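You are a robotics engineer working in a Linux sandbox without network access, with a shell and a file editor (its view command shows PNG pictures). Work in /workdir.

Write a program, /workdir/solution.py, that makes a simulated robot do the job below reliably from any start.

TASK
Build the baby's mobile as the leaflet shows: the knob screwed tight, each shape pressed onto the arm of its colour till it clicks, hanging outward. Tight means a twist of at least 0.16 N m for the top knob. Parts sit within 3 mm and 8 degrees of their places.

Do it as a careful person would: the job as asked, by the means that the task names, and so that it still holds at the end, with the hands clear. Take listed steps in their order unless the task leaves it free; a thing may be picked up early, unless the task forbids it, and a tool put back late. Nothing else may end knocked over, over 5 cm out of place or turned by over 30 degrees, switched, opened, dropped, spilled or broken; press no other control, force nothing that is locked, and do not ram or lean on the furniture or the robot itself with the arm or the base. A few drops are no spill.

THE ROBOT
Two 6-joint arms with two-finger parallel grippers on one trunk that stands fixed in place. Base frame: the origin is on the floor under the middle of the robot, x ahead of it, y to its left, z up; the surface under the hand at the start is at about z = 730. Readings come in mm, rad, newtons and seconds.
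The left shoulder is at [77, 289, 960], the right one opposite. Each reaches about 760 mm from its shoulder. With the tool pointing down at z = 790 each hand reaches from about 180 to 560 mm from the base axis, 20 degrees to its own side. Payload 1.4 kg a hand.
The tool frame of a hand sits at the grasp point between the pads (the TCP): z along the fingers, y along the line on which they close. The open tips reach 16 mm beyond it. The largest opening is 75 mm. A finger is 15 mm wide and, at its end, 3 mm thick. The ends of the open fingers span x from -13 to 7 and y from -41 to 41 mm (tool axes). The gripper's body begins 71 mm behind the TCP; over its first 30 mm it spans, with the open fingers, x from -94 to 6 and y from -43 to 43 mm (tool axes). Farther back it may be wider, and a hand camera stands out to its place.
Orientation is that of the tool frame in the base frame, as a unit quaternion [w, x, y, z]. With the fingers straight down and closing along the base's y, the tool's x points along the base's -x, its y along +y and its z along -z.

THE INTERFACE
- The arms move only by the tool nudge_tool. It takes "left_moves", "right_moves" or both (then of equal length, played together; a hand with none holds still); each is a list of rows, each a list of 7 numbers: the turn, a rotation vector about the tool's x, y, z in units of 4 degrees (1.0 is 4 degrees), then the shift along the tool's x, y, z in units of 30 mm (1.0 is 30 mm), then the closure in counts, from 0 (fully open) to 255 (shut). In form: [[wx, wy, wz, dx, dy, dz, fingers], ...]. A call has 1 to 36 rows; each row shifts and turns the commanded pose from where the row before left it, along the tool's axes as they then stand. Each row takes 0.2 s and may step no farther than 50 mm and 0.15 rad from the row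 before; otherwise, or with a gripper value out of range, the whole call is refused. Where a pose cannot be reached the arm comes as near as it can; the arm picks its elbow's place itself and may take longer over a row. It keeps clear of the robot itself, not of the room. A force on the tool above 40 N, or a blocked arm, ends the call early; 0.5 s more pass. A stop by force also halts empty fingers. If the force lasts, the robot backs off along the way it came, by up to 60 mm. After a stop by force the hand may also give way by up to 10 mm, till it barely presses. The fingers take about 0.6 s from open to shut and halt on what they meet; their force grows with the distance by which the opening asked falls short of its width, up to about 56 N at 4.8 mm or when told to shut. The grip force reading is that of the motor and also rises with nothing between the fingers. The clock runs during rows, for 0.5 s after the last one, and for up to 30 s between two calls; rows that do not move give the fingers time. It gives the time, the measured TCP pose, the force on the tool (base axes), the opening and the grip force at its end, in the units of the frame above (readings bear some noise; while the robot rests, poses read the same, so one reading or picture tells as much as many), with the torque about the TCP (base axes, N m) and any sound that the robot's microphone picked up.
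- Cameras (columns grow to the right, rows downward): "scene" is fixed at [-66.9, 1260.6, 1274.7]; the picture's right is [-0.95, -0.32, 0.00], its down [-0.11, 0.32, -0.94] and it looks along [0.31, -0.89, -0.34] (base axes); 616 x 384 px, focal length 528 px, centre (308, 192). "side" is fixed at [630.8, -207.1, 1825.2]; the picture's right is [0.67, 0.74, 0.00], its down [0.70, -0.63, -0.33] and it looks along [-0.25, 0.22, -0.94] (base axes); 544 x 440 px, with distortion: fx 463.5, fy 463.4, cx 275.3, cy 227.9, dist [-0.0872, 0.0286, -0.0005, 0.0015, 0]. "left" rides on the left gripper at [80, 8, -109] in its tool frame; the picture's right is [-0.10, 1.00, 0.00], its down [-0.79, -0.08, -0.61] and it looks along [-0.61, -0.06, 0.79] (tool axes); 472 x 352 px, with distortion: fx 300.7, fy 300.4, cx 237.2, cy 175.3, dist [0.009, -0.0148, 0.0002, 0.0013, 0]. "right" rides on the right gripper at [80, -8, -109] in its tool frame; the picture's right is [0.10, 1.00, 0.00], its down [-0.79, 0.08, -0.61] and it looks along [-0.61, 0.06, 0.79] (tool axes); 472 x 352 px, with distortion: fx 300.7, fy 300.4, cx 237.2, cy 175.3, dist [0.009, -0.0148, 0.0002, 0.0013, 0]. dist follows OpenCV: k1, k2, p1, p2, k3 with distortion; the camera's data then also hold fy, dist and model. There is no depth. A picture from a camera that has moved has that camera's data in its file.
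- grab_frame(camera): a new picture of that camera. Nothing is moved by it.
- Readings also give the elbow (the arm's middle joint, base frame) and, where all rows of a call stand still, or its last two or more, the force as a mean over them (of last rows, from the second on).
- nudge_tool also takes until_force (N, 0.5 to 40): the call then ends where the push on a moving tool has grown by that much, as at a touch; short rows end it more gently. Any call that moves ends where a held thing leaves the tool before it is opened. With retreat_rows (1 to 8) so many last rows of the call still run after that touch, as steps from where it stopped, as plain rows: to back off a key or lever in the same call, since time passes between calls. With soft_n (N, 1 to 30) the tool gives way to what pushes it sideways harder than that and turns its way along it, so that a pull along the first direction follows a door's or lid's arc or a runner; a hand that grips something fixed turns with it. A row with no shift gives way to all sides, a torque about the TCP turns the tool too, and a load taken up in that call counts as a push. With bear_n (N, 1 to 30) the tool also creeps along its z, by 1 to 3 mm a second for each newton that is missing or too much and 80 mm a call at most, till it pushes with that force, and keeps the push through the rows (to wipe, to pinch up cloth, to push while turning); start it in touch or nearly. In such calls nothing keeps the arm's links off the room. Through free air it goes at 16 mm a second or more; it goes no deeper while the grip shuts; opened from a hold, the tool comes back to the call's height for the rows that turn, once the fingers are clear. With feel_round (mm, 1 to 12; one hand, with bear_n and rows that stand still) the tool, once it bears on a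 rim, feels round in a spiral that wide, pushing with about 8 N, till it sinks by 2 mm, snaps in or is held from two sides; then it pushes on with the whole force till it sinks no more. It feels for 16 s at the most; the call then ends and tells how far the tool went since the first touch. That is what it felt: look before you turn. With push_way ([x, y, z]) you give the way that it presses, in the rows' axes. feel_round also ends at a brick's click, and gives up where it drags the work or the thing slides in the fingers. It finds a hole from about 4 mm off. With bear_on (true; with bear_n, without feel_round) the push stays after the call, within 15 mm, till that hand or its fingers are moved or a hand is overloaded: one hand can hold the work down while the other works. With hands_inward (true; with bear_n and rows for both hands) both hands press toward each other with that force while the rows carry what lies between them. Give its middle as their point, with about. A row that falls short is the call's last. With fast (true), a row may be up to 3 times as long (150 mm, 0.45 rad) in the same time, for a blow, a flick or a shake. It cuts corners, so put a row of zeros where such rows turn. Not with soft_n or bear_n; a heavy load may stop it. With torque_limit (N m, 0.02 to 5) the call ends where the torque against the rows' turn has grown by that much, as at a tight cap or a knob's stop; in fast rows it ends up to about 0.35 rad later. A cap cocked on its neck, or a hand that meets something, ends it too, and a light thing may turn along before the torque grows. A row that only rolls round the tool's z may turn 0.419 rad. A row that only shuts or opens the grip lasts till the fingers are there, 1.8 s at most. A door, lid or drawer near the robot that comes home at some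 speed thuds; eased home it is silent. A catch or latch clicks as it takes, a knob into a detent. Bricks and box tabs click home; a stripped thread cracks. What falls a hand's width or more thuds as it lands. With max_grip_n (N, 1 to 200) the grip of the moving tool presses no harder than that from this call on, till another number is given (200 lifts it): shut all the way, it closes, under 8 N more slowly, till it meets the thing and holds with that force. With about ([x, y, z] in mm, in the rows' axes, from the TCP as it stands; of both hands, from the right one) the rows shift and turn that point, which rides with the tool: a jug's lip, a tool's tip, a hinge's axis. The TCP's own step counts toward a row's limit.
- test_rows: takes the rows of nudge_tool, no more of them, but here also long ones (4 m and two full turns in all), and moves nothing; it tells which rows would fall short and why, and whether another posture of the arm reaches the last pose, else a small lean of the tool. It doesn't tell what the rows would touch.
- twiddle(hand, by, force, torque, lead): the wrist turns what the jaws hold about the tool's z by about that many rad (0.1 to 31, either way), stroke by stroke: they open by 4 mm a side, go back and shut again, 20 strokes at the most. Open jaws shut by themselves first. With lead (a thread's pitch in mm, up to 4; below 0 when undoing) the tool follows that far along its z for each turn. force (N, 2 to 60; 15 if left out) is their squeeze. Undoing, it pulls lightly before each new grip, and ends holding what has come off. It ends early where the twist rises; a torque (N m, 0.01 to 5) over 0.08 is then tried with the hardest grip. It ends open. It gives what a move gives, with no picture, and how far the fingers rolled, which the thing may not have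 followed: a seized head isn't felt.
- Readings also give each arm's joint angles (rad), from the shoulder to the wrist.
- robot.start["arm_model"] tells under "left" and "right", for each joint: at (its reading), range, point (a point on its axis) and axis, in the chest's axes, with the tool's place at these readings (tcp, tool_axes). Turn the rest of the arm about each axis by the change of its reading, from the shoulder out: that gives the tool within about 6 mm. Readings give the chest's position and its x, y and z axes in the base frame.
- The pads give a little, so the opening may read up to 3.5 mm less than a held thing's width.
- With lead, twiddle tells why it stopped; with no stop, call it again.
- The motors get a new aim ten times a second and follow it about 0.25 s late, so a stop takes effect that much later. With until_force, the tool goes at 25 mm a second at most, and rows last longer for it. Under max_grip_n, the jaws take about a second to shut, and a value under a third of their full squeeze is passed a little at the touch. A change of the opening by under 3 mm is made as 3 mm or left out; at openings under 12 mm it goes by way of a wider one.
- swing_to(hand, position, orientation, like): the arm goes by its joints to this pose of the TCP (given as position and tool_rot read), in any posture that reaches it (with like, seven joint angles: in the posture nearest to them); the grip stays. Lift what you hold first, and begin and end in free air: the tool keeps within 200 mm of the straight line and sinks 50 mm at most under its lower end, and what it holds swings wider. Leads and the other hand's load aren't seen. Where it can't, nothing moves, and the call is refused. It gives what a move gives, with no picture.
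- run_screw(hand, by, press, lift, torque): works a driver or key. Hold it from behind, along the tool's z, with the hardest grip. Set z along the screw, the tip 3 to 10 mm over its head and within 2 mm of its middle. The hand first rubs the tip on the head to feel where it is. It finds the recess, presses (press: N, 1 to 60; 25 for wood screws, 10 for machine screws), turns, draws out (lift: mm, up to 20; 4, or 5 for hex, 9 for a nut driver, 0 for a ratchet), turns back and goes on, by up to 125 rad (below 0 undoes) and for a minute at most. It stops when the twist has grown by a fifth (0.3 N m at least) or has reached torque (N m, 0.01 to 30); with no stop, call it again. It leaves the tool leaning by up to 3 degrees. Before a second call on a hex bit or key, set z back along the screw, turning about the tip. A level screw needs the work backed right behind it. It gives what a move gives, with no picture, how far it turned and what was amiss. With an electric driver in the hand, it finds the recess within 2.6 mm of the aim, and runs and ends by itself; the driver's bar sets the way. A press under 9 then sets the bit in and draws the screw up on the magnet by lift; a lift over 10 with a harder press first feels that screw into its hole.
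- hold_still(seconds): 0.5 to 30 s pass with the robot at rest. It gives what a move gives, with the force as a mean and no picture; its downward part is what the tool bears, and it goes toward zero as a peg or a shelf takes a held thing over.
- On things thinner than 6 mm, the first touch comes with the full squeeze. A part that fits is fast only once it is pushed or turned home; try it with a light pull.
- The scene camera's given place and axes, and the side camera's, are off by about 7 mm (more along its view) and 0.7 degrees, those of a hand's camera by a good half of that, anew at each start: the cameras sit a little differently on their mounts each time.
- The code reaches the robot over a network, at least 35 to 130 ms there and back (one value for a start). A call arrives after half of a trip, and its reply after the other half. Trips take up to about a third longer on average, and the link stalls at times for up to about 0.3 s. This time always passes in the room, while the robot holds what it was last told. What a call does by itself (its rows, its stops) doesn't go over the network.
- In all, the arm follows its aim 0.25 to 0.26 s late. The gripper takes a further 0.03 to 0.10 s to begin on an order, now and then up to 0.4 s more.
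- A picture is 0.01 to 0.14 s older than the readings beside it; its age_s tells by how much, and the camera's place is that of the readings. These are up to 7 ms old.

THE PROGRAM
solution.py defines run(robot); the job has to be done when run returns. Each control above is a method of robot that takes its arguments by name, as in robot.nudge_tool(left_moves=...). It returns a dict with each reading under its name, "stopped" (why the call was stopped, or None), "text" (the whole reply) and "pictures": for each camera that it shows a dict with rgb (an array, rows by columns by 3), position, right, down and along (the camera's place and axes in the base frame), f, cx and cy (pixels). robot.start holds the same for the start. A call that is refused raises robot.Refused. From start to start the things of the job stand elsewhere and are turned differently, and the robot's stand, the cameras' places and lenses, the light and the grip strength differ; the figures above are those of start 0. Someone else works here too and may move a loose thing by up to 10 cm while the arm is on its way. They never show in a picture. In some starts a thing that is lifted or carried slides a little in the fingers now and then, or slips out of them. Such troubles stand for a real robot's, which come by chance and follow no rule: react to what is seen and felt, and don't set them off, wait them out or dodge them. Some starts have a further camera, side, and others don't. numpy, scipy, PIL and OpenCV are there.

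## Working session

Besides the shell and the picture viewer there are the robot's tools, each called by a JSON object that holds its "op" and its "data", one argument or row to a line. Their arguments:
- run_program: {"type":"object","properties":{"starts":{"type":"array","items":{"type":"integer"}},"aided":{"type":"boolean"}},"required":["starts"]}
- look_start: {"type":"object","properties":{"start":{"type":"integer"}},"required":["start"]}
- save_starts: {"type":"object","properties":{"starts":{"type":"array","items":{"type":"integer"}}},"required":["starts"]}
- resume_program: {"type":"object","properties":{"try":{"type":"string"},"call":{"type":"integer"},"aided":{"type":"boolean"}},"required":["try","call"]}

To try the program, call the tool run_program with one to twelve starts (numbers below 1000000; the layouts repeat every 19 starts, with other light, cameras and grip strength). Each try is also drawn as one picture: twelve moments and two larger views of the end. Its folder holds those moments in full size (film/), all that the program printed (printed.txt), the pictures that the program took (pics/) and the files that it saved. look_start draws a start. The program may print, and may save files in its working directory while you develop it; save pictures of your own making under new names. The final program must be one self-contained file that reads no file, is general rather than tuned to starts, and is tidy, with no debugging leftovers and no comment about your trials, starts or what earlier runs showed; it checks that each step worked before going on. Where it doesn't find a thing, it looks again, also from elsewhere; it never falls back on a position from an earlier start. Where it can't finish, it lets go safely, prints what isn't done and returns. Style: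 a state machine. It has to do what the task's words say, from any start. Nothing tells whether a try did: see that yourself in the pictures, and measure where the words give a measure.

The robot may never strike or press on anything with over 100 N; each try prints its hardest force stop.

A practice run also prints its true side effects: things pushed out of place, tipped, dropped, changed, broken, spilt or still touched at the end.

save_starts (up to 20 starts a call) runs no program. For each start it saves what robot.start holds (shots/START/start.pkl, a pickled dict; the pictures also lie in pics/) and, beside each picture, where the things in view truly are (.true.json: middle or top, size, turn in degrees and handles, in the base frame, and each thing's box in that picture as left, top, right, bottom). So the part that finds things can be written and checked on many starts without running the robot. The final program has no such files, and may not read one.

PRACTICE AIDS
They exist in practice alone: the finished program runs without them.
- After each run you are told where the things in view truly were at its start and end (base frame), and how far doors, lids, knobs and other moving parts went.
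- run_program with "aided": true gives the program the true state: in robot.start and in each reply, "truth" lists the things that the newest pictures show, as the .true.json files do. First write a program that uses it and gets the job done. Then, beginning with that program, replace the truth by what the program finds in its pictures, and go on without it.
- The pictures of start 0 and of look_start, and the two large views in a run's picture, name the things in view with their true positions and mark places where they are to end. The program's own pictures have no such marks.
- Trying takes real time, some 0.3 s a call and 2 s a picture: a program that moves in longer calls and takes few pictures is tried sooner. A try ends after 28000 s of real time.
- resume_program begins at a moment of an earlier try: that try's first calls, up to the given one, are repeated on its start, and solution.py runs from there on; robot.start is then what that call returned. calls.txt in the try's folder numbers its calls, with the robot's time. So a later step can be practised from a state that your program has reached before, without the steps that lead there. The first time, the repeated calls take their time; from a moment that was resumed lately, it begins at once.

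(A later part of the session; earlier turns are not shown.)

```bash
cd /workdir && ./ff 048_start109 56 70 "" 160;  ./ff 048_start109 270 420 "" 170 | grep -v "near grasp\|recapture"
```

```text
--- 048_start109 56-70
[56] at grasp [ 0.67 -0.52 -0.69] [-0.7 1.7 2.5]
[57] gripped 21.8 23.2
[59] lifted 21.8 [-0.41 0.61 0.6 0.23 0.16 0.21]
[59] == CARRY mast
[61] == LAY mast left cost 0.1 w 23 [430. 37.] lean 1/0
[63] lay (mast): the left hand rests on something
[63] == RECOVER mast
[65] recapture yellow/blue arm yellow/blue arm [0]
[65] recapture orange/purple arm orange/purple arm [0]
[65] == CHOOSE mast
[65] == LOCATE mast
--- 048_start109 270-420
[272] at grasp [ 0.1 -0.2 0.94] [-2.6 -0.2 1.8]
[273] gripped 31.4 32.4
[275] lifted 31.4 [ 0.77 -0.5 0.32 -0.91 0.28 -1.98]
[275] == CARRY orange/purple arm
[279] == SLIDE_ON orange/purple arm
[285] fit [ 0.52 -0.1 28.96 -0.05 0.02 0.12] 0.14 [ 1.6 -1.7 1.3] mast [314.81 51.36] [-0.02 -0.03]
[289] fit [ 0.24 0.52 12.25 0.15 -0.2 0.16] 0.13 [ 0. 0.2 -0.1] mast [315.01 51.37] [-0.1 -0.13]
[290] peck 0 [-1.05 -0.33 1.79 -0.97 1.12 0.12] [-0.3 0.5 1.6]
[291] slid [ 0.19 -0.04 -0.47 -0.05 -0.05 0.13] [ 2.8 -3.7 2.7]
[292] == RELEASE orange/purple arm
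[294] == VERIFY orange/purple arm
[295] regain [np.float64(103.85630438860812), np.float64(1722.5452231508393)]
[296] seated [ 0.62 -0.46 4.86 1.15 1.07 -0.18] [0.23 0.21] 0.27168000360343897
[296] verify (orange/purple arm): it hasn't gone home
[296] == RECOVER orange/purple arm
[298] regain [np.float64(181.1261746724343), np.float64(1066.4849217423453)]
[298] == CHOOSE orange/purple arm
[298] == LOCATE foot
[302] == CHOOSE foot
[302] == PICK orange/purple arm right cost 1.1 w 18 seat lean 31/30
[311] at grasp [0.42 0.18 1.22] [-3.4 -4.7 -1.6]
[312] gripped 17.2 17.8
[314] lifted 17.2 [0.48 0.26 0.96 0.3 0.22 0.39]
[314] == CARRY orange/purple arm
[316] == SLIDE_ON orange/purple arm
[322] fit [-0.33 -0.26 27.85 -0.01 -0.26 -0.14] 0.12 [4.9 5.7 2. ] mast [313.59 50.06] [0.25 0. ]
[329] fit [ 0.16 0.91 12.22 -0.04 0.17 -0.28] 0.11 [-3.8 -3.1 -2.6] mast [313.59 50.14] [0.16 0.06]
[333] fit [ 0.59 0.34 10.62 -0.11 -0.1 -0.14] 0.11 [-1.2 -1.5 -1.5] mast [313.64 50.22] [ 0.08 -0. ]
[334] peck 0 [ 0.88 -0.49 2.99 -0.79 -0.93 -0.21] [-0.5 1. 2.3]
[336] fit [-0.17 0.32 3.22 -1.16 -1.42 0.34] 0.34 [-0.5 1. 2.3] mast [313.74 50.55] [-0.15 -0.5 ]
[337] slid [-0.21 -0.57 0.65 -0.15 -0.09 0.41] [5.1 4.8 1.5]
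[338] == RELEASE orange/purple arm
[340] == VERIFY orange/purple arm
[341] regain [np.float64(50.42772958482129), np.float64(1496.3680920396978)]
[342] seated [-0.13 0.17 -2.14 0.18 1.19 2.09] [-0.4 0.19] 0.1478104978926517
[342] == CHOOSE orange/purple arm
[342] choose (knob): no grasp in reach
[342] == RECOVER knob
[345] == CHOOSE knob
[345] == LOCATE knob
[347] == CHOOSE knob
[347] choose (knob): no grasp in reach
[347] == RECOVER knob
[349] == CHOOSE knob
[349] == LOCATE knob
[351] == CHOOSE knob
[351] choose (knob): no grasp in reach
[351] == RECOVER knob
[353] == CHOOSE knob
[353] == LOCATE knob
[355] == CHOOSE knob
[355] == PICK knob left cost 0.9 w 29 seat lean 29/30
[366] at grasp [-0.11 -0.03 -0.46] [-0.6 -0.2 2. ]
[367] gripped 27.7 29.2
[369] lifted 27.7 [-1.01 1.12 0.15 2.18 0.98 -0.2 ]
[369] == CARRY knob
[371] == START_THREAD knob
[378] fit [-1.49 -1.29 10.93 -0.13 0.18 -0.04] 0.20 [ 2.1 -2.4 1.1] mast [314.03 50. ] [-0.01 0.31]
[382] fit [-0.97 -0.74 8.47 -0.04 0.24 -0.23] 0.20 [ 0.3 -0.5 0.7] mast [313.78 49.89] [0.12 0.4 ]
[385] fit [-0.14 -0.07 8.19 0.21 0.75 -0.19] 0.19 [-1.4 0.1 -0.3] mast [313.63 49.88] [0.14 0.4 ]
[386] peck 0 [ 3. -5.27 4.75 0.01 0.33 -0.08] [-0.8 -0.1 8.4]
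[388] fit [-0.19 0.17 6.04 -1.23 0.96 0.03] 0.22 [-0.8 -0.1 8.4] mast [312.97 50.21] [ 1.69 -0.94]
[391] risen -0.8 ('mast', [300, 54, 856], -90.0, 0)
[394] regain [np.float64(1703.907871646581), 0]
[395] fit [ 5.45 -5.56 6.79 1.74 1.27 0.37] 0.19 [ 2.5 -3.3 1.8] mast [312.85 50.24] [0.1 0.45]
[402] fit [-0.69 -0.04 8.11 -0.04 -0.05 -0.12] 0.18 [ 1.32 -1.16 -0.05] mast [312.61 50.33] [0.08 0.44]
[403] peck 1 [ 3.8 -5.93 4.98 -0.13 -0.64 0.17] [-2.4 3.1 5.9]
[405] fit [-1.07 -0.12 6.43 -2.06 -2.04 0.22] 0.19 [-2.4 3.1 5.9] mast [312.39 50.71] [ 1.76 -0.86]
[408] risen -0.4 ('mast', [300, 54, 856], -90.0, 0)
[413] fit [ 3.13 -6.01 7.77 1.61 1.55 -0.12] 0.16 [-1.7 1.3 -1. ] mast [312.54 50.31] [0.14 0.38]
[419] fit [ 0.17 0.4 7.23 0.27 -0.1 -0.03] 0.17 [-0.2 1. -3.1] mast [312.64 50.35] [0.17 0.46]
[420] peck 2 [ 3.87 -4.9 5.26 -0.2 -0.65 0.26] [-0.8 1.9 5.3]
```

```bash
cd /workdir && dev/r.sh dev/y3.py 048_start111 326 knob mast 2>&1 | cut -c1-150 | head -22; dev/r.sh dev/y3.py 048_start109 295,341 "orange/purple arm" mast 2>&1 | grep -v "recapture.*False" | cut -c1-150 | awk '/^[0-9]/{n=0} n++<16'; dev/r.sh dev/show.py 048_start111 3 1.0 "326,327,329" None; cp v/a.png v/b.png; dev/r.sh dev/show.py 048_start109 3 1.0 "295,296,341" None; python3 -c "
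from PIL import Image
a,b=Image.open('v/b.png'),Image.open('v/a.png');c=Image.new('RGB',(a.width,a.height+b.height));c.paste(a,(0,0));c.paste(b,(0,a.height));c.save('v/a.png')"
```

```text
326 left rel [ -0.   -0.  205.5] mast [ 1.5 -0.3 10.6] [-0.5 -0.2] sd [0.2 0.2 1. ]
   take board s0.98 f0.86 c0.75 x1 L859 sh0.51 rel [  0.   -0.  205.5] mast [ 1.5 -0.3 10.6] [-0.5 -0.2] sd [0.2 0.2 1. ]
   take foot s1.00 f1.00 c1.00 x0 L30 sh0.04 rel [  0.   -0.  205.5] mast [ 1.5 -0.3 10.6] [-0.5 -0.2] sd [0.2 0.2 1. ]
   take mast s1.00 f1.00 c0.90 x4 L40 sh0.12 rel [  0.   -0.  205.5] mast [ 0.9 -0.6 10.6] [2.1 0.6] sd [0.2 0.2 1. ]
   no heart s0.38 f0.11 c1.00 x0 L32 sh0.24
   take moon s0.87 f0.99 c0.85 x1 L180 sh0.86 rel [  0.   -0.  205.5] mast [ 0.9 -0.6 10.6] [2.  0.6] sd [0.2 0.2 1. ]
   take cloud s0.98 f0.86 c0.96 x0 L83 sh0.59 rel [ -0.   -0.  205.5] mast [ 0.9 -0.6 10.6] [2.  0.5] sd [0.2 0.2 1. ]
   take fish s0.88 f0.87 c0.96 x0 L146 sh0.91 rel [  0.   -0.  205.5] mast [ 0.9 -0.6 10.6] [2.  0.5] sd [0.2 0.2 1. ]
   take sun s0.86 f0.95 c0.79 x0 L124 sh0.85 rel [  0.   -0.  205.5] mast [ 0.9 -0.6 10.6] [2.  0.5] sd [0.2 0.2 1. ]
   take star s0.75 f0.83 c0.94 x0 L124 sh0.79 rel [ -0.   -0.  205.5] mast [ 0.9 -0.6 10.6] [1.9 0.5] sd [0.2 0.2 1. ]
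   no disc s0.29 f0.14 c0.86 x1 L42 sh0.10
   no yellow/b s0.25 f0.54 c0.68 x23 L737 sh0.73
   no pink/tea s0.25 f0.57 c0.67 x19 L306 sh0.37
   no orange/p s0.29 f0.51 c0.55 x6 L550 sh0.59
   no knob s0.44 f0.53 c0.68 x0 L178 sh1.00
   no yellow/b s0.25 f0.54 c0.67 x23 L729 sh0.72
   recapture yellow/b mast [0.2 0.2 0.1] False
   no yellow/b s0.36 f0.59 c0.68 x6 L734 sh0.73
   recapture yellow/b yellow/blue arm [0.3 0.3 0.3] False
   recapture yellow/b foot [2. 2. 0.] False
   take yellow/b s0.96 f0.96 c1.00 x7 L703 sh0.73 rel [  0.   -0.  205.5] mast [ 1.1 -0.1 11.2] [-0.3 -0. ] sd [0.2 0.2 1. ]
   take mast s1.00 f1.00 c0.90 x4 L40 sh0.12 rel [ -0.   -0.  205.5] mast [-1.   1.  11.2] [ 0.7 -0.4] sd [0.2 0.2 1. ]
295 left rel [  0.   0. 188.] mast [ 0.2 -0.1 11.9] [ 0.  -0.1] sd [0.2 0.2 2. ]
   take board s0.95 f0.97 c0.81 x6 L668 sh0.36 rel [  0.   0. 188.] mast [ 0.2 -0.1 11.9] [ 0.  -0.1] sd [0.2 0.2 2. ]
   take foot s0.71 f0.96 c0.20 x1 L78 sh0.26 rel [  0.   0. 188.] mast [ 0.2 -0.1 11.9] [ 0.  -0.1] sd [0.2 0.2 2. ]
   take mast s0.77 f0.96 c0.84 x3 L107 sh0.48 rel [  0.   0. 188.] mast [ 0.2 -0.6 11.9] [-0.   1.9] sd [0.2 0.2 2. ]
   take moon s0.91 f1.00 c0.98 x0 L85 sh0.29 rel [  0.   0. 188.] mast [ 0.2 -0.6 11.9] [-0.   1.9] sd [0.2 0.2 2. ]
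   take cloud s0.93 f0.83 c0.98 x0 L122 sh0.79 rel [  0.   0. 188.] mast [ 0.2 -0.6 11.9] [-0.   1.9] sd [0.2 0.2 2. ]
   take heart s0.94 f0.93 c1.00 x0 L42 sh0.25 rel [  0.   0. 188.] mast [ 0.2 -0.6 11.9] [-0.   1.9] sd [0.2 0.2 2. ]
   take fish s0.98 f0.82 c0.93 x0 L126 sh0.70 rel [  0.   0. 188.] mast [ 0.2 -0.6 11.9] [-0.   1.9] sd [0.2 0.2 2. ]
   take sun s0.84 f0.81 c1.00 x0 L41 sh0.24 rel [  0.   0. 188.] mast [ 0.2 -0.6 11.9] [-0.   1.9] sd [0.2 0.2 2. ]
   no disc s0.27 f0.13 c0.87 x0 L45 sh0.11
   no yellow/b s0.31 f0.57 c0.80 x24 L735 sh0.74
   no pink/tea s0.32 f0.70 c0.76 x40 L307 sh0.30
   no orange/p s0.29 f0.88 c0.88 x30 L532 sh0.48
   no yellow/b s0.31 f0.57 c0.80 x24 L735 sh0.74
   take yellow/b s0.94 f0.95 c1.00 x9 L721 sh0.75 rel [  0.   0. 188.] mast [ 0.3 -0.2 11.9] [ 0. -0.] sd [0.2 0.2 2. ]
   take mast s0.77 f0.96 c0.84 x3 L107 sh0.48 rel [  0.   0. 188.] mast [ 0.2 -1.8 11.6] [0.  0.9] sd [0.2 0.2 2. ]
341 right rel [  0.   0. 188.] mast [-0.2  0.7 11.2] [ 0.2 -0.5] sd [0.2  0.2  2.28]
   take board s1.00 f0.56 c1.00 x4 L289 sh0.39 rel [  0.   0. 188.] mast [-0.2  0.7 11.2] [ 0.1 -0.5] sd [0.2  0.2  2.28]
   take mast s0.80 f1.00 c0.69 x7 L50 sh0.14 rel [  0.   0. 188.] mast [-0.9  0.2 11.2] [3.1 1.6] sd [0.2  0.2  2.28]
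   no yellow/b s0.47 f0.32 c0.91 x21 L398 sh0.39
   no pink/tea s0.19 f0.44 c0.74 x8 L633 sh0.58
   no orange/p s0.19 f0.40 c0.74 x8 L549 sh0.71
   no yellow/b s0.46 f0.32 c0.91 x21 L398 sh0.39
   take yellow/b s0.82 f0.50 c0.95 x11 L368 sh0.39 rel [  0.   0. 188.] mast [-0.5  0.5 11.2] [1.4 0.2] sd [0.2  0.2  2.28]
   take mast s0.80 f1.00 c0.69 x7 L50 sh0.14 rel [  0.   0. 188.] mast [-0.6 -2.7 11.6] [3.3 1.7] sd [0.2  0.2  2.28]
recapture yellow/blue arm mast [269, 163]
   no yellow/b s0.52 f0.49 c0.89 x51 L385 sh0.38
   take yellow/b s0.87 f0.53 c0.94 x3 L366 sh0.39 rel [  0.   0. 188.] mast [-0.3  0.5 11.2] [0.3 0.1] sd [0.2  0.2  2.28]
   take mast s0.80 f1.00 c0.69 x7 L50 sh0.14 rel [  0.   0. 188.] mast [ 1.4 -4.4 12.6] [2.6 1.6] sd [0.2  0.2  2.28]
recapture yellow/blue arm mast [769, 227]
   no pink/tea s0.20 f0.44 c0.76 x9 L632 sh0.58
   no pink/tea s0.75 f0.80 c0.94 x95 L587 sh0.56
recapture yellow/blue arm mast [43, 537]
recapture yellow/blue arm foot [57, 84, 471]
recapture pink/teal arm mast [35, 232]
recapture pink/teal arm foot [56, 4, 225]
recapture pink/teal arm mast [41, 214]
recapture pink/teal arm foot [60, 4, 225]
recapture orange/purple arm mast [65, 565]
recapture orange/purple arm foot [197, 49, 445]
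recapture knob mast [23, 10]
recapture yellow/blue arm mast [20, 407]
recapture yellow/blue arm foot [21, 58, 368]
recapture yellow/blue arm mast [23, 398]
recapture yellow/blue arm foot [22, 57, 368]
recapture pink/teal arm mast [31, 270]
recapture pink/teal arm foot [35, 11, 340]
recapture pink/teal arm mast [41, 296]
recapture pink/teal arm foot [33, 11, 304]
recapture orange/purple arm mast [46, 481]
recapture orange/purple arm foot [140, 33, 400]
recapture knob knob [0]
regain [np.float64(246.1369587639181), np.float64(1547.9538603674193)]
recapture yellow/blue arm mast [2, 19]
recapture orange/purple arm mast [22, 22, 3, 23, 7]
recapture knob knob [0]
recapture yellow/blue arm mast [60, 584]
recapture yellow/blue arm foot [84, 92, 492]
recapture yellow/blue arm mast [66, 546]
recapture yellow/blue arm foot [89, 93, 491]
recapture pink/teal arm mast [39, 313]
recapture pink/teal arm foot [292, 18, 206]
recapture pink/teal arm mast [34, 310]
recapture pink/teal arm foot [390, 15, 183]
recapture orange/purple arm mast [36, 5]
recapture yellow/blue arm mast [609, 324]
recapture yellow/blue arm foot [355, 353]
recapture pink/teal arm mast [125, 1127]
recapture pink/teal arm foot [7, 2575]
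recapture pink/teal arm mast [26, 2397]
recapture pink/teal arm foot [10, 2666]
regain [np.float64(103.88983107326948), np.float64(1691.1727473584087)]
recapture yellow/blue arm mast [10, 42, 18]
recapture yellow/blue arm mast [871, 648]
recapture pink/teal arm mast [588, 694]
recapture orange/purple arm mast [118, 455]
recapture orange/purple arm foot [1, 16885]
recapture yellow/blue arm mast [116, 121]
recapture yellow/blue arm mast [832, 453]
recapture pink/teal arm mast [83, 154]
recapture pink/teal arm foot [11, 173]
recapture pink/teal arm mast [151, 5522]
recapture orange/purple arm mast [28, 9196]
recapture orange/purple arm foot [213, 10976]
regain [np.float64(50.33863355952463), np.float64(1517.0948094900953)]
```

View /workdir/v/a.png

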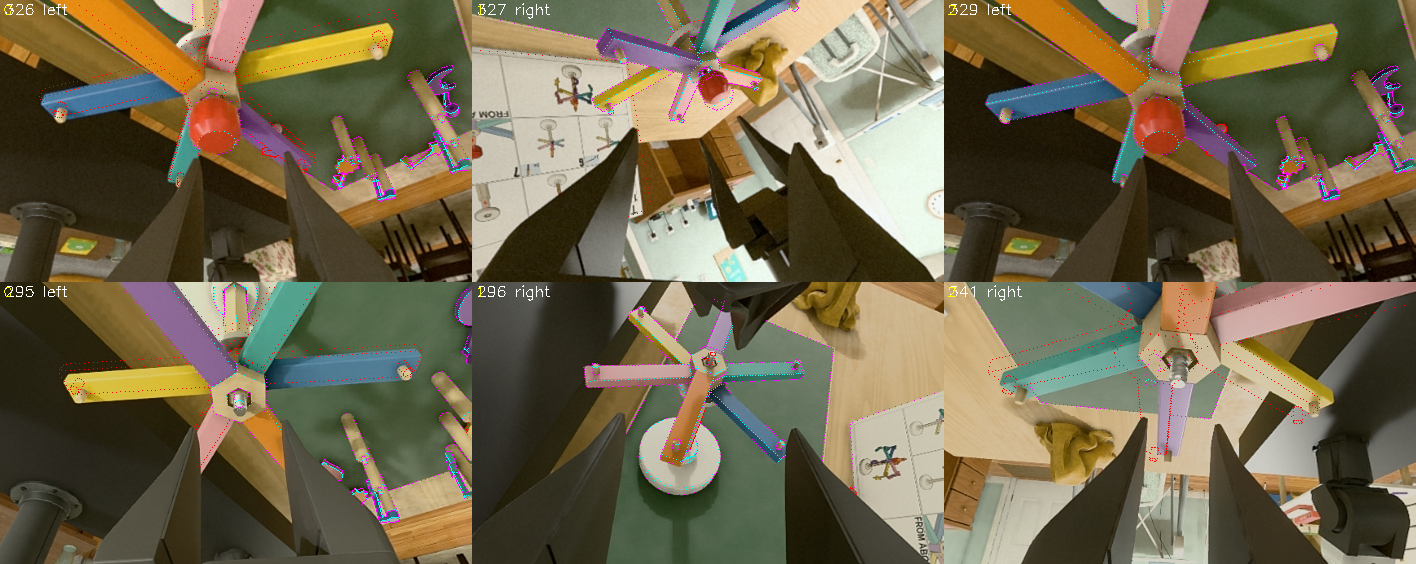

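```bash
cd /workdir && ./ff 048_start109 342 389 look 200 | grep look;  dev/r.sh dev/q2.py 048_start109 364 392 knob | cut -c1-120 | tail -9; dev/r.sh dev/q2.py 048_start109 380 392 mast | cut -c1-120 | tail -3; dev/r.sh dev/show.py 048_start109 3 1.0 "347,351,384,385,387,388" None
```

```text
[342] look#342 left board:0.91/0 moon:0.71/0 fish:0.95/0 star:0.95/0 knob:1.00/0 leaflet:0.92/0 orange:0.83/14 mast:0.60/27 yellow:0.93/5 pink:0.62/23
[345] look#345 right board:0.97/1 yellow:0.88/29 pink:0.87/27 mast:0.72/1 orange:0.91/6
[347] look#347 left knob:0.88/1 leaflet:1.00/2
[349] look#349 right board:1.00/14 pink:0.92/3 yellow:0.90/2 orange:0.88/1
[351] look#351 left leaflet:1.00/1 knob:0.97/3
[353] look#353 right board:1.00/2 pink:0.92/1 yellow:0.87/3 orange:0.90/0
[355] look#355 left leaflet:1.00/2 knob:0.93/8
[359] look#359 left leaflet:1.00/5 knob:0.93/2
[361] look#361 left leaflet:1.00/0 knob:0.95/1
[369] look#369 left leaflet:1.00/12 knob:0.94/2
[371] look#371 left board:0.95/1 knob:0.94/0 orange:0.93/10 yellow:0.66/7 moon:0.97/0 leaflet:0.93/4 fish:0.94/1 star:0.92/0 | MISS pink/teal arm s0.52 f0.62 c0.96 x60 L442 sh0.50
[374] look#374 right board:0.98/1 orange:0.96/1 pink:0.93/0 yellow:0.91/17 disc:1.00/0 knob:1.00/1 foot:0.93/11 mast:0.92/7 moon:0.92/2 leaflet:0.94/3
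[377] look#377 left board:0.96/0 knob:0.91/0 moon:0.96/2 leaflet:0.88/2 disc:0.93/2 yellow:0.90/3 fish:0.96/0 star:0.94/0 orange:0.67/13 pink:0.88/14
[378] look#378 right foot:0.96/10 disc:1.00/1 yellow:0.97/9 moon:0.90/0 orange:0.95/6 mast:0.87/5 knob:0.95/3 leaflet:0.94/1 pink:0.98/2
[381] look#381 left board:0.96/19 knob:0.97/1 mast:0.77/2 moon:0.95/0 leaflet:0.91/4 fish:0.96/1 star:0.88/0 disc:0.92/4 yellow:0.95/5 pink:0.80/24 orange:0.73/10
[382] look#382 right board:0.98/0 foot:0.91/1 yellow:0.97/4 disc:1.00/0 orange:0.97/1 pink:0.99/0 moon:0.88/0 mast:0.94/0 knob:0.95/0 leaflet:0.94/2
[384] look#384 left board:0.93/14 knob:0.93/1 moon:0.91/4 mast:0.68/1 leaflet:0.92/0 fish:0.96/2 star:0.86/0 disc:0.92/2 yellow:0.90/5 pink:0.83/7 orange:0.81/5
[385] look#385 right board:1.00/0 foot:0.94/0 yellow:0.94/1 disc:1.00/0 orange:0.95/0 pink:0.98/0 moon:0.90/1 mast:0.98/0 leaflet:0.94/1 knob:1.00/1
[387] look#387 left board:0.94/0 moon:0.78/0 leaflet:0.90/4 fish:0.99/1 star:0.91/0 knob:0.93/1 disc:1.00/3 yellow:0.97/1 pink:0.89/3 orange:0.86/7
[388] look#388 right board:1.00/0 foot:0.95/0 moon:0.97/1 leaflet:0.94/1 disc:1.00/1 yellow:0.97/1 mast:0.94/0 pink:0.97/0 orange:0.95/0 knob:1.00/3
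373 right 13 [ 275.  -99. 1064.] [ 0. -0.  2.] [299.0, 52.0, 994.0] 124.0 176
375 left 9 [295.  53. 994.] [-3.  3. -2.] [298.0, 54.0, 982.0] 124.0 177
376 left 9 [295.  51. 992.] [ 2. -2.  1.] [299.0, 52.0, 980.0] 124.0 176
379 left 2 [295.  52. 988.] [ 2. -3.  2.] [299.0, 53.0, 976.0] 124.0 177
380 left 9 [296.  52. 989.] [ 0. -0.  1.] [300.0, 53.0, 977.0] 124.0 176
383 left 9 [298.  53. 988.] [-1.  0. -0.] [300.0, 54.0, 977.0] 124.0 176
386 left 2 [302.  49. 985.] [-1. -0.  8.] [305.0, 50.0, 974.0] 124.0 175
389 left 2 [300.  52. 989.] [ 2. -3.  2.] [303.0, 52.0, 977.0] 124.0 175
392 left 4 [302.  48. 986.] [ 0.  3. -2.] [307.0, 50.0, 975.0] 125.0 176
386 left 2 [302.  49. 985.] [-1. -0.  8.] [302.0, 51.0, 856.0] -89.0 2
389 left 2 [300.  52. 989.] [ 2. -3.  2.] [300.0, 53.0, 856.0] -90.0 0
392 left 4 [302.  48. 986.] [ 0.  3. -2.] [300.0, 54.0, 856.0] -90.0 0
```

View /workdir/v/a.png

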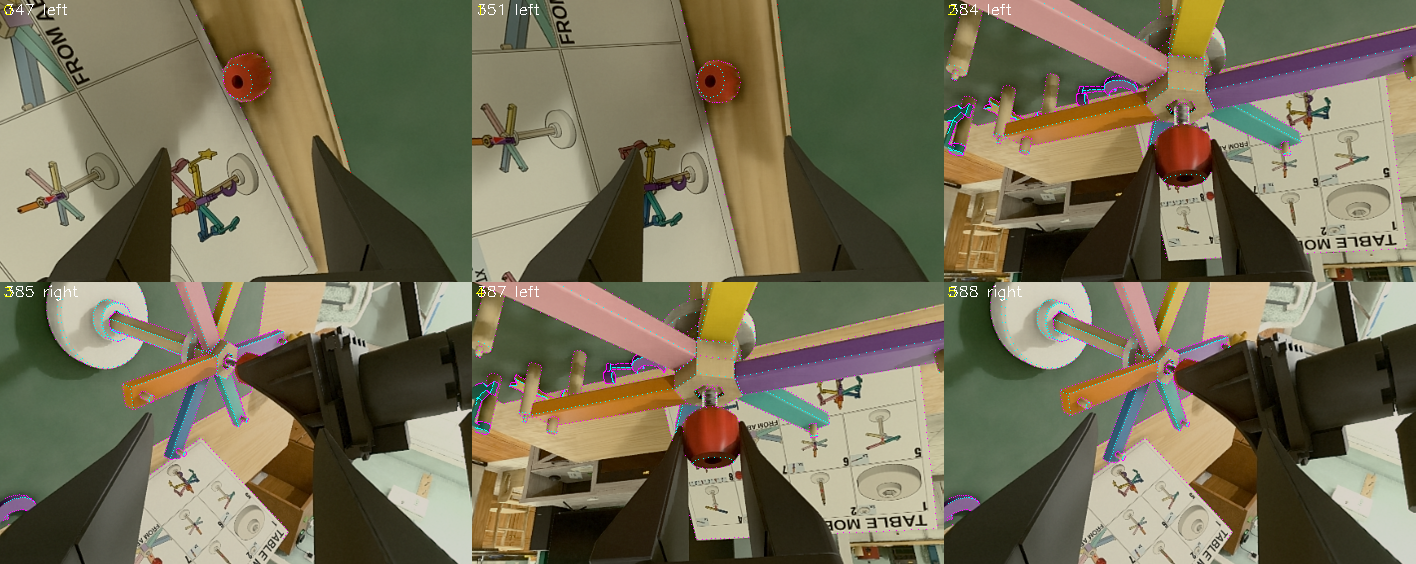

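```bash
cd /workdir && dev/r.sh dev/q2.py 048_start109 0 372 knob | awk '{k=$(NF-4) $(NF-3) $(NF-2) $NF; if(k!=p)print; p=k}' | cut -c1-120 | head -12;  dev/r.sh dev/q2.py 048_start109 57 75 mast | cut -c1-120; ./ff 048_start109 34 75 look 200 | grep -v "== \(CHO\|LOC\)" ; dev/r.sh dev/show.py 048_start109 3 1.0 "59,61,65" None; grep -n "knob" src/c_mesh.py
```

```text
1 right 0 [ 294. -158. 1031.] [ 0.  1. -0.] [521.0, 79.0, 751.0] 29.0 0
60 left 32 [462. 121. 802.] [-6.  2. -0.] [589.0, 95.0, 742.0] 118.0 180
367 left 5 [588.  93. 754.] [-3.  1.  3.] [590.0, 94.0, 743.0] 118.0 180
368 left 6 [587.  93. 786.] [ 3. -2. -4.] [589.0, 94.0, 772.0] 118.0 180
370 left 31 [ 295.   51. 1006.] [ 2. -2. -0.] [299.0, 52.0, 994.0] 124.0 176
57 left 5 [273.  16. 760.] [-3.  3.  4.] [275.0, 11.0, 749.0] 179.0 90
58 left 6 [272.  17. 794.] [ 0. -0. -2.] [274.0, 12.0, 781.0] 129.0 90
60 left 32 [462. 121. 802.] [-6.  2. -0.] [468.0, 131.0, 791.0] 104.0 90
62 left 4 [453. 122. 781.] [-1.  4. 29.] [462.0, 133.0, 776.0] -65.0 90
63 left 9 [452. 121. 778.] [-1.  8. 30.] [462.0, 133.0, 776.0] -63.0 90
64 left 3 [452. 121. 778.] [-1.  6. 31.] [462.0, 133.0, 776.0] -65.0 90
66 left 30 [ 271.  379. 1041.] [ 1. -1. -1.] [281.0, 381.0, 1034.0] 24.0 81
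67 right 14 [358. -75. 902.] [-2. -4. -1.] [280.0, 381.0, 1034.0] 24.0 81
69 right 6 [357. -57. 909.] [-2. -3.  1.] [280.0, 381.0, 1034.0] 24.0 81
71 right 6 [411.  53. 901.] [-2. -3. -0.] [280.0, 381.0, 1034.0] 24.0 81
73 right 35 [ 263. -374. 1044.] [ 2. -1.  1.] [280.0, 381.0, 1034.0] 24.0 82
74 left 36 [336. -89. 803.] [-5.  5.  0.] [348.0, -76.0, 790.0] 29.0 88
75 left 3 [330. -97. 799.] [-2.  4.  1.] [342.0, -84.0, 785.0] 26.0 88
--- 048_start109 34-75
[36] look#36 right board:1.00/3 foot:0.96/1 knob:1.00/0 moon:0.93/1 leaflet:1.00/1
[39] look#39 left board:1.00/3 mast:0.98/2 foot:0.95/2
[41] look#41 left disc:0.90/3
[43] look#43 left board:1.00/4 orange:0.96/2 yellow:0.96/0 pink:0.96/1
[45] look#45 left board:1.00/1 knob:0.88/1 yellow:0.95/0 leaflet:1.00/4
[47] look#47 right board:0.98/1 cloud:0.96/0 fish:0.96/0 star:0.92/0 foot:1.00/0 leaflet:1.00/0 heart:0.95/1 sun:0.96/3 | FOUND heart | FOUND sun
[49] look#49 right board:0.97/1 fish:0.96/2 star:0.98/1 moon:0.91/1
[49] == PICK mast left cost 2.4 w 23 [430. 37.] lean 0/0
[52] look#52 left board:1.00/0 mast:0.99/1 | MISS foot s0.10 f0.34 c0.62 x0 L234 sh0.53 | FORGOT foot
[54] look#54 left board:1.00/1 mast:0.99/1
[56] at grasp [ 0.67 -0.52 -0.69] [-0.7 1.7 2.5]
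[57] gripped 21.8 23.2
[59] look#59 left board:1.00/1 mast:1.00/0
[59] lifted 21.8 [-0.41 0.61 0.6 0.23 0.16 0.21]
[59] == CARRY mast
[61] look#61 left mast:0.98/5 yellow:0.90/3 orange:0.96/3 knob:0.89/3
[61] == LAY mast left cost 0.1 w 23 [430. 37.] lean 1/0
[63] lay (mast): the left hand rests on something
[63] == RECOVER mast
[65] recapture yellow/blue arm yellow/blue arm [0]
[65] recapture orange/purple arm orange/purple arm [0]
[65] look#65 left mast:0.85/3 yellow:0.94/3 orange:0.87/1 knob:0.86/3
[68] look#68 right board:0.81/1
[70] look#70 right board:0.91/3 foot:0.97/14 | FOUND foot
[72] look#72 right board:1.00/4 foot:0.94/1 disc:0.91/5 orange:0.98/0
[72] == CARRY mast
recapture yellow/blue arm yellow/blue arm [0]
recapture orange/purple arm orange/purple arm [0]
158:PARTS = ["foot", "mast", "disc", *ARMS, "knob", *SHAPES]
191:    knob = [ring(24, z, radius) for z, radius in ((0, 11.1), (4.8, 14.5), (19, 14.5), (25, 10.1))]
201:        "knob": Model([(loft(*knob), "red")], 3, 0, 15)}
```

View /workdir/v/a.png

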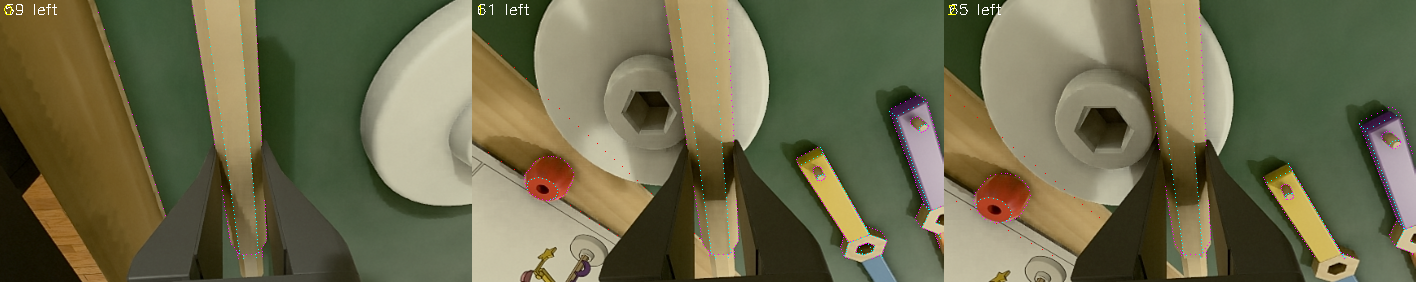

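```bash
cd /workdir && python3 - <<'EOF'
exec(open('dev/ed.py').read())
# A: longest outlines first
sub('''        The things that would have shifted with it have to go on fitting the picture.
''','''        The larger things that would have shifted with it have to go on fitting the picture.
''')
sub('''        fellows = [other for other in self.matches if other in world and world.slope(other)[:, slot].any()]
''','''        fellows = [other for other, each in self.matches.items()
                   if other in world and each.length > max(match.length, 200) and world.slope(other)[:, slot].any()]
''')
sub('''        world, match = self.world, self.compare(name) if self.in_view(name) > 0.08 else None
        if match is None:
''','''        world, match = self.world, self.compare(name)
        if match is None:
''')
sub('''        """Follows these things, the board and the surest first. Then seeks those that have moved, or notes them as missed."""
        names = sorted(names, key=lambda name: (name != "board", np.trace(self.world.doubt(self.camera, name))))
''','''        """Follows these things, the board and the largest first. Then seeks those that have moved, or notes them as missed."""
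        names = [name for name in names if self.in_view(name) > 0.08]
        names.sort(key=lambda name: -np.inf if name == "board" else -self.extent(name))
''')
sub('''    def compare(self, name, extra=0):
''','''    def extent(self, name):
        """The length of a thing's outline that ought to show."""
        pose = self.world.relative(self.camera, name)
        outline = self.picture.outline(MODELS[name], pose, self.screens(name, pose))
        return outline.lengths[outline.outer].sum()

    def compare(self, name, extra=0):
''')
EOF
sed -n 1,34p dev/dbg.py; cat > dev/z5.py <<'EOF'
# estimator regression: looks with a mobile, new code against the log
import re
for r in sys.argv[1:]:
    P=pics_of(r);L=open(rundir(r)+'/log.txt').read().split('\n');st=None;pick=[]
    for l in L:
        m=re.search(r'== (\w+)',l)
        if m: st=m[1];k=0
        m=re.search(r'look#(\d+)',l)
        if m:
            k+=1
            if (st=='VERIFY' and k==1) or (st in('HANG_ON','SLIDE_ON','START_THREAD','STROKE') and ('MISS' in l or int(m[1])%7==0)): pick.append((int(m[1]),l))
    old=new=0;t=time.process_time();bad=[]
    for n,l in pick:
        if n not in P: continue
        s=sight_of(P[n]);w=s.world
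        if not w.built_in('mast'): continue
        s.study();mob=w.mobile()
        a=sum(float(x) for nm,x in re.findall(r'MISS (\S+).*? L(\d+)',l) if any(m.startswith(nm) for m in mob))
        b=sum(m.length for nm,m in s.missed.items() if nm in mob)
        old+=a>300;new+=b>300
        if b>300: bad.append((n,int(a),int(b)))
    print(r,len(pick),'old',old,'new',new,bad[:8],'%.2fs'%((time.process_time()-t)/max(1,len(pick))),flush=True)
EOF
sed -i 's/^def log(\*a):/def log(*a):/' dev/wrap.py; dev/two.sh dev/z5.py 048_start109 048_start111 048_start85 048_start104 048_start107 048_start103 047_start90 047_start89 047_start72 048_start101 2>&1 | grep -v "^recapture\|^regain"
```

```text
import sys,glob
sys.path.insert(0,'/workdir')
from mont import mont
class _D: n=0;clock=0;lines=[];truth={}
DEV=_D()
def log(*a): print(*a)
def overlay(s,scale=2,names=None,crop=None,dots=True):
    im=cv2.resize((255*s.picture.rgb[:LAST_ROW+20,:,::-1].clip(0,1)**.8).astype(np.uint8),None,fx=scale,fy=scale,interpolation=cv2.INTER_CUBIC)
    for n in (names or s.world.things()) if dots else []:
        if n not in s.world: continue
        T=s.world.relative(s.camera,n);o=s.picture.outline(MODELS[n],T,s.screens(n,T))
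        if len(o.points)==0: continue
        for u,k in zip(s.picture.pixels(carried(T,o.points)),o.outer):
            cv2.circle(im,tuple(np.round((u+.5)*scale-.5).astype(int).tolist()),1 if scale>2.5 else 0,((255,0,255) if k else (255,255,0)) if n in s.matches else (0,0,255),-1)
    if crop: im=im[int(crop[1]*scale):int(crop[3]*scale),int(crop[0]*scale):int(crop[2]*scale)]
    return im
PAL=np.array([(0,0,0),(0,90,0),(110,170,210),(255,255,255),(180,160,255),(0,0,255),(0,130,255),(0,255,255),(170,200,0),(255,80,0),(200,0,150),(128,128,128)],np.uint8)
def middle_of(w,n): return carried(w.pose(n),MODELS[n].middle)
def rundir(r): return sorted(glob.glob(f'/workdir/runs/{r}*'))[0]
def pics_of(r):
    f=open(rundir(r)+'/pics.pkl','rb');out={}
    while True:
        try: e=pickle.load(f)
        except EOFError: return out
        out[e[0]]=e
def sight_of(e,world=None):
    w=loads(e[2])
    if world is not None:
        for s in SIDES: world.read(s,w.joints[s],w.opening[s])
        w=world
    DEV.truth=e[5]
    if not hasattr(w,'balance'): w.balance=dict.fromkeys(SIDES,np.ones(3,np.float32))
    return Sight(w,e[1],dict(e[3],rgb=cv2.imdecode(e[4],1)))
def job_of(r,n):
048_start109 33 old 6 new 0 [] 0.42s
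048_start111 9 old 2 new 0 [] 0.32s
048_start85 42 old 1 new 0 [] 0.42s
048_start104 46 old 6 new 5 [(599, 578, 581), (606, 239, 336), (615, 391, 319), (1049, 1732, 1741), (1058, 1496, 1219)] 0.67s
048_start107 50 old 1 new 0 [] 0.50s
048_start103 45 old 2 new 0 [] 0.37s
047_start90 39 old 3 new 2 [(744, 471, 464), (763, 605, 582)] 0.41s
047_start89 79 old 6 new 4 [(884, 329, 334), (907, 338, 331), (935, 322, 323), (962, 335, 335)] 0.46s
047_start72 37 old 1 new 1 [(715, 878, 319)] 0.34s
048_start101 35 old 3 new 0 [] 0.44s
```

```bash
cd /workdir && ./ff 048_start104 1036 1062 look 200 | grep -v recapture; dev/r.sh dev/show.py 048_start104 3 1.0 "599,615,1049" None
```

```text
--- 048_start104 1036-1062
[1036] look#1036 left heart:0.84/0 disc:1.00/0 yellow:0.87/3 leaflet:0.96/3 pink:0.76/1 orange:0.96/4 knob:0.69/0 star:0.87/1 cloud:0.92/2 sun:0.84/2 moon:0.89/2
[1037] look#1037 right board:1.00/0 foot:0.99/0 disc:0.87/1 yellow:0.97/1 pink:0.97/2 orange:0.96/0 knob:0.98/0 sun:0.89/1 moon:0.92/1 star:0.90/0 heart:0.97/2
[1037] fit [ 0.37 0.6 12.68 -0.13 0.04 -0.14] 0.10 [ 0.8 -0.5 -0.4] mast [314.37 -57.88] [ 0.51 -0.16]
[1042] look#1042 left heart:0.83/0 leaflet:0.90/25 disc:0.99/14 yellow:0.81/11 pink:0.90/4 orange:0.87/17 knob:0.81/0 star:0.86/14 cloud:0.83/1 sun:0.82/2 moon:0.97/4
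[1043] look#1043 right board:1.00/0 foot:1.00/0 disc:0.88/1 pink:0.84/11 orange:0.66/2 knob:0.79/1 star:0.64/5 heart:0.95/2 yellow:0.72/2 moon:0.89/1 sun:0.90/7
[1043] fit [ 1.11 1.01 12.33 -0.17 -0.09 0.29] 0.14 [ 0.1 1.5 -1.6] mast [314.5 -57.88] [ 0.52 -0.11]
[1046] look#1046 left heart:0.82/0 leaflet:0.83/13 disc:1.00/4 yellow:0.89/6 pink:0.86/4 orange:0.92/5 knob:0.76/0 star:0.86/5 cloud:0.89/1 sun:0.85/4 moon:0.98/3
[1047] look#1047 right board:1.00/0 foot:0.96/0 disc:1.00/1 yellow:0.66/3 pink:0.91/4 orange:0.70/5 knob:0.85/1 star:0.69/4 heart:0.94/1 moon:0.93/1 sun:0.88/6
[1047] fit [ 0.14 0.3 12.45 -0.14 -0.02 -0.16] 0.14 [-0.3 3.6 -1.9] mast [314.56 -57.88] [ 0.55 -0.12]
[1048] peck 0 [-0.27 -0.5 1.89 -1.65 -1.38 0.02] [-1.1 0.4 3.1]
[1049] regain [np.float64(255.4511995491122), np.float64(2338.093373918593)]
[1049] look#1049 left board:0.75/8 heart:0.82/0 cloud:0.64/10 sun:0.64/3 | MISS yellow/blue arm s0.45 f0.17 c0.81 x13 L503 sh0.60 | MISS pink/teal arm s0.42 f0.34 c0.74 x13 L168 sh0.41 | MISS orange/p
[1050] regain [np.float64(1959.3302752601962), 0]
[1050] look#1050 right board:0.99/1 heart:0.83/3 foot:1.00/1 disc:1.00/0 yellow:0.98/1 pink:0.98/1 orange:0.93/1 knob:0.92/0 star:0.89/0 moon:0.90/1 sun:0.89/0
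[1050] fit [-0.47 1.06 3.32 -1.87 -1.59 -0.93] 1.60 [-1.1 0.4 3.1] mast [314.9 -58.18] [ 0.43 -0.07]
[1050] == PRESS heart
[1051] press 8 False [ 0.24 0.78 0.82 -0.61 -0.01 0.11] [0.37 0.07 7.89] [301, -47, 760], 89.0, 0 [298, -45, 856], -151.0, 3)
[1052] press 12 False [ 0. -0.65 -1.12 -0.9 -0.23 0.31] [ 1.81 -0.22 10.78] [301, -47, 760], 89.0, 0 [298, -44, 856], -151.0, 3)
[1053] press 16 False [ 1.27 -2.87 -3.31 -0.72 -0.15 0.06] [ 1.04 2.93 11.52] [301, -47, 760], 89.0, 0 [297, -44, 856], -152.0, 3)
[1054] nudge_tool heard: snap
[1054] press 16 True [ 2.25 -4.66 -5.37 -0.81 1.66 -1.38] [-0.32 1.77 10.52] [301, -47, 760], 89.0, 0 [297, -43, 856], -152.0, 4)
[1055] == RELEASE heart
[1057] == VERIFY heart
[1058] regain [np.float64(125.90416181439693), np.float64(2711.0280207492688)]
[1058] look#1058 left leaflet:0.70/9 cloud:0.78/9 heart:0.68/18 moon:0.81/12 | MISS yellow/blue arm s0.44 f0.25 c0.63 x1 L418 sh0.59 | MISS pink/teal arm s0.59 f0.09 c0.96 x4 L88 sh0.35 | MISS orange/
[1059] look#1059 right board:0.96/2 foot:0.88/0 yellow:0.87/4 pink:1.00/2 orange:0.94/1 star:0.95/1 knob:0.95/0 heart:0.85/9 sun:0.92/4 | MISS moon s0.29 f0.69 c0.40 x0 L167 sh0.69
[1059] seated [ 0.39 0.01 -0.28 1.14 0.05 -1.43] [0.02 0.08] 0.16583430148316888
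[1059] == CHOOSE heart
[1059] == TIGHTEN knob
[1062] look#1062 right knob:0.89/3 orange:0.96/2 pink:0.96/5 yellow:0.98/1 disc:0.78/3 moon:0.93/2 sun:0.91/1 star:0.85/2 heart:0.76/15 foot:1.00/0 mast:1.00/0
recapture yellow/blue arm mast [0]
recapture foot foot [52, 286, 235]
recapture foot foot [50, 282, 212]
recapture star star [0]
recapture knob mast [6, 357, 78, 534, 42]
recapture knob foot [24, 264, 52, 183, 34]
recapture knob mast [15, 446, 135, 364, 30]
recapture knob foot [46, 301, 59, 172, 25]
regain [np.float64(439.3764294560568), np.float64(2009.0763101526345)]
```

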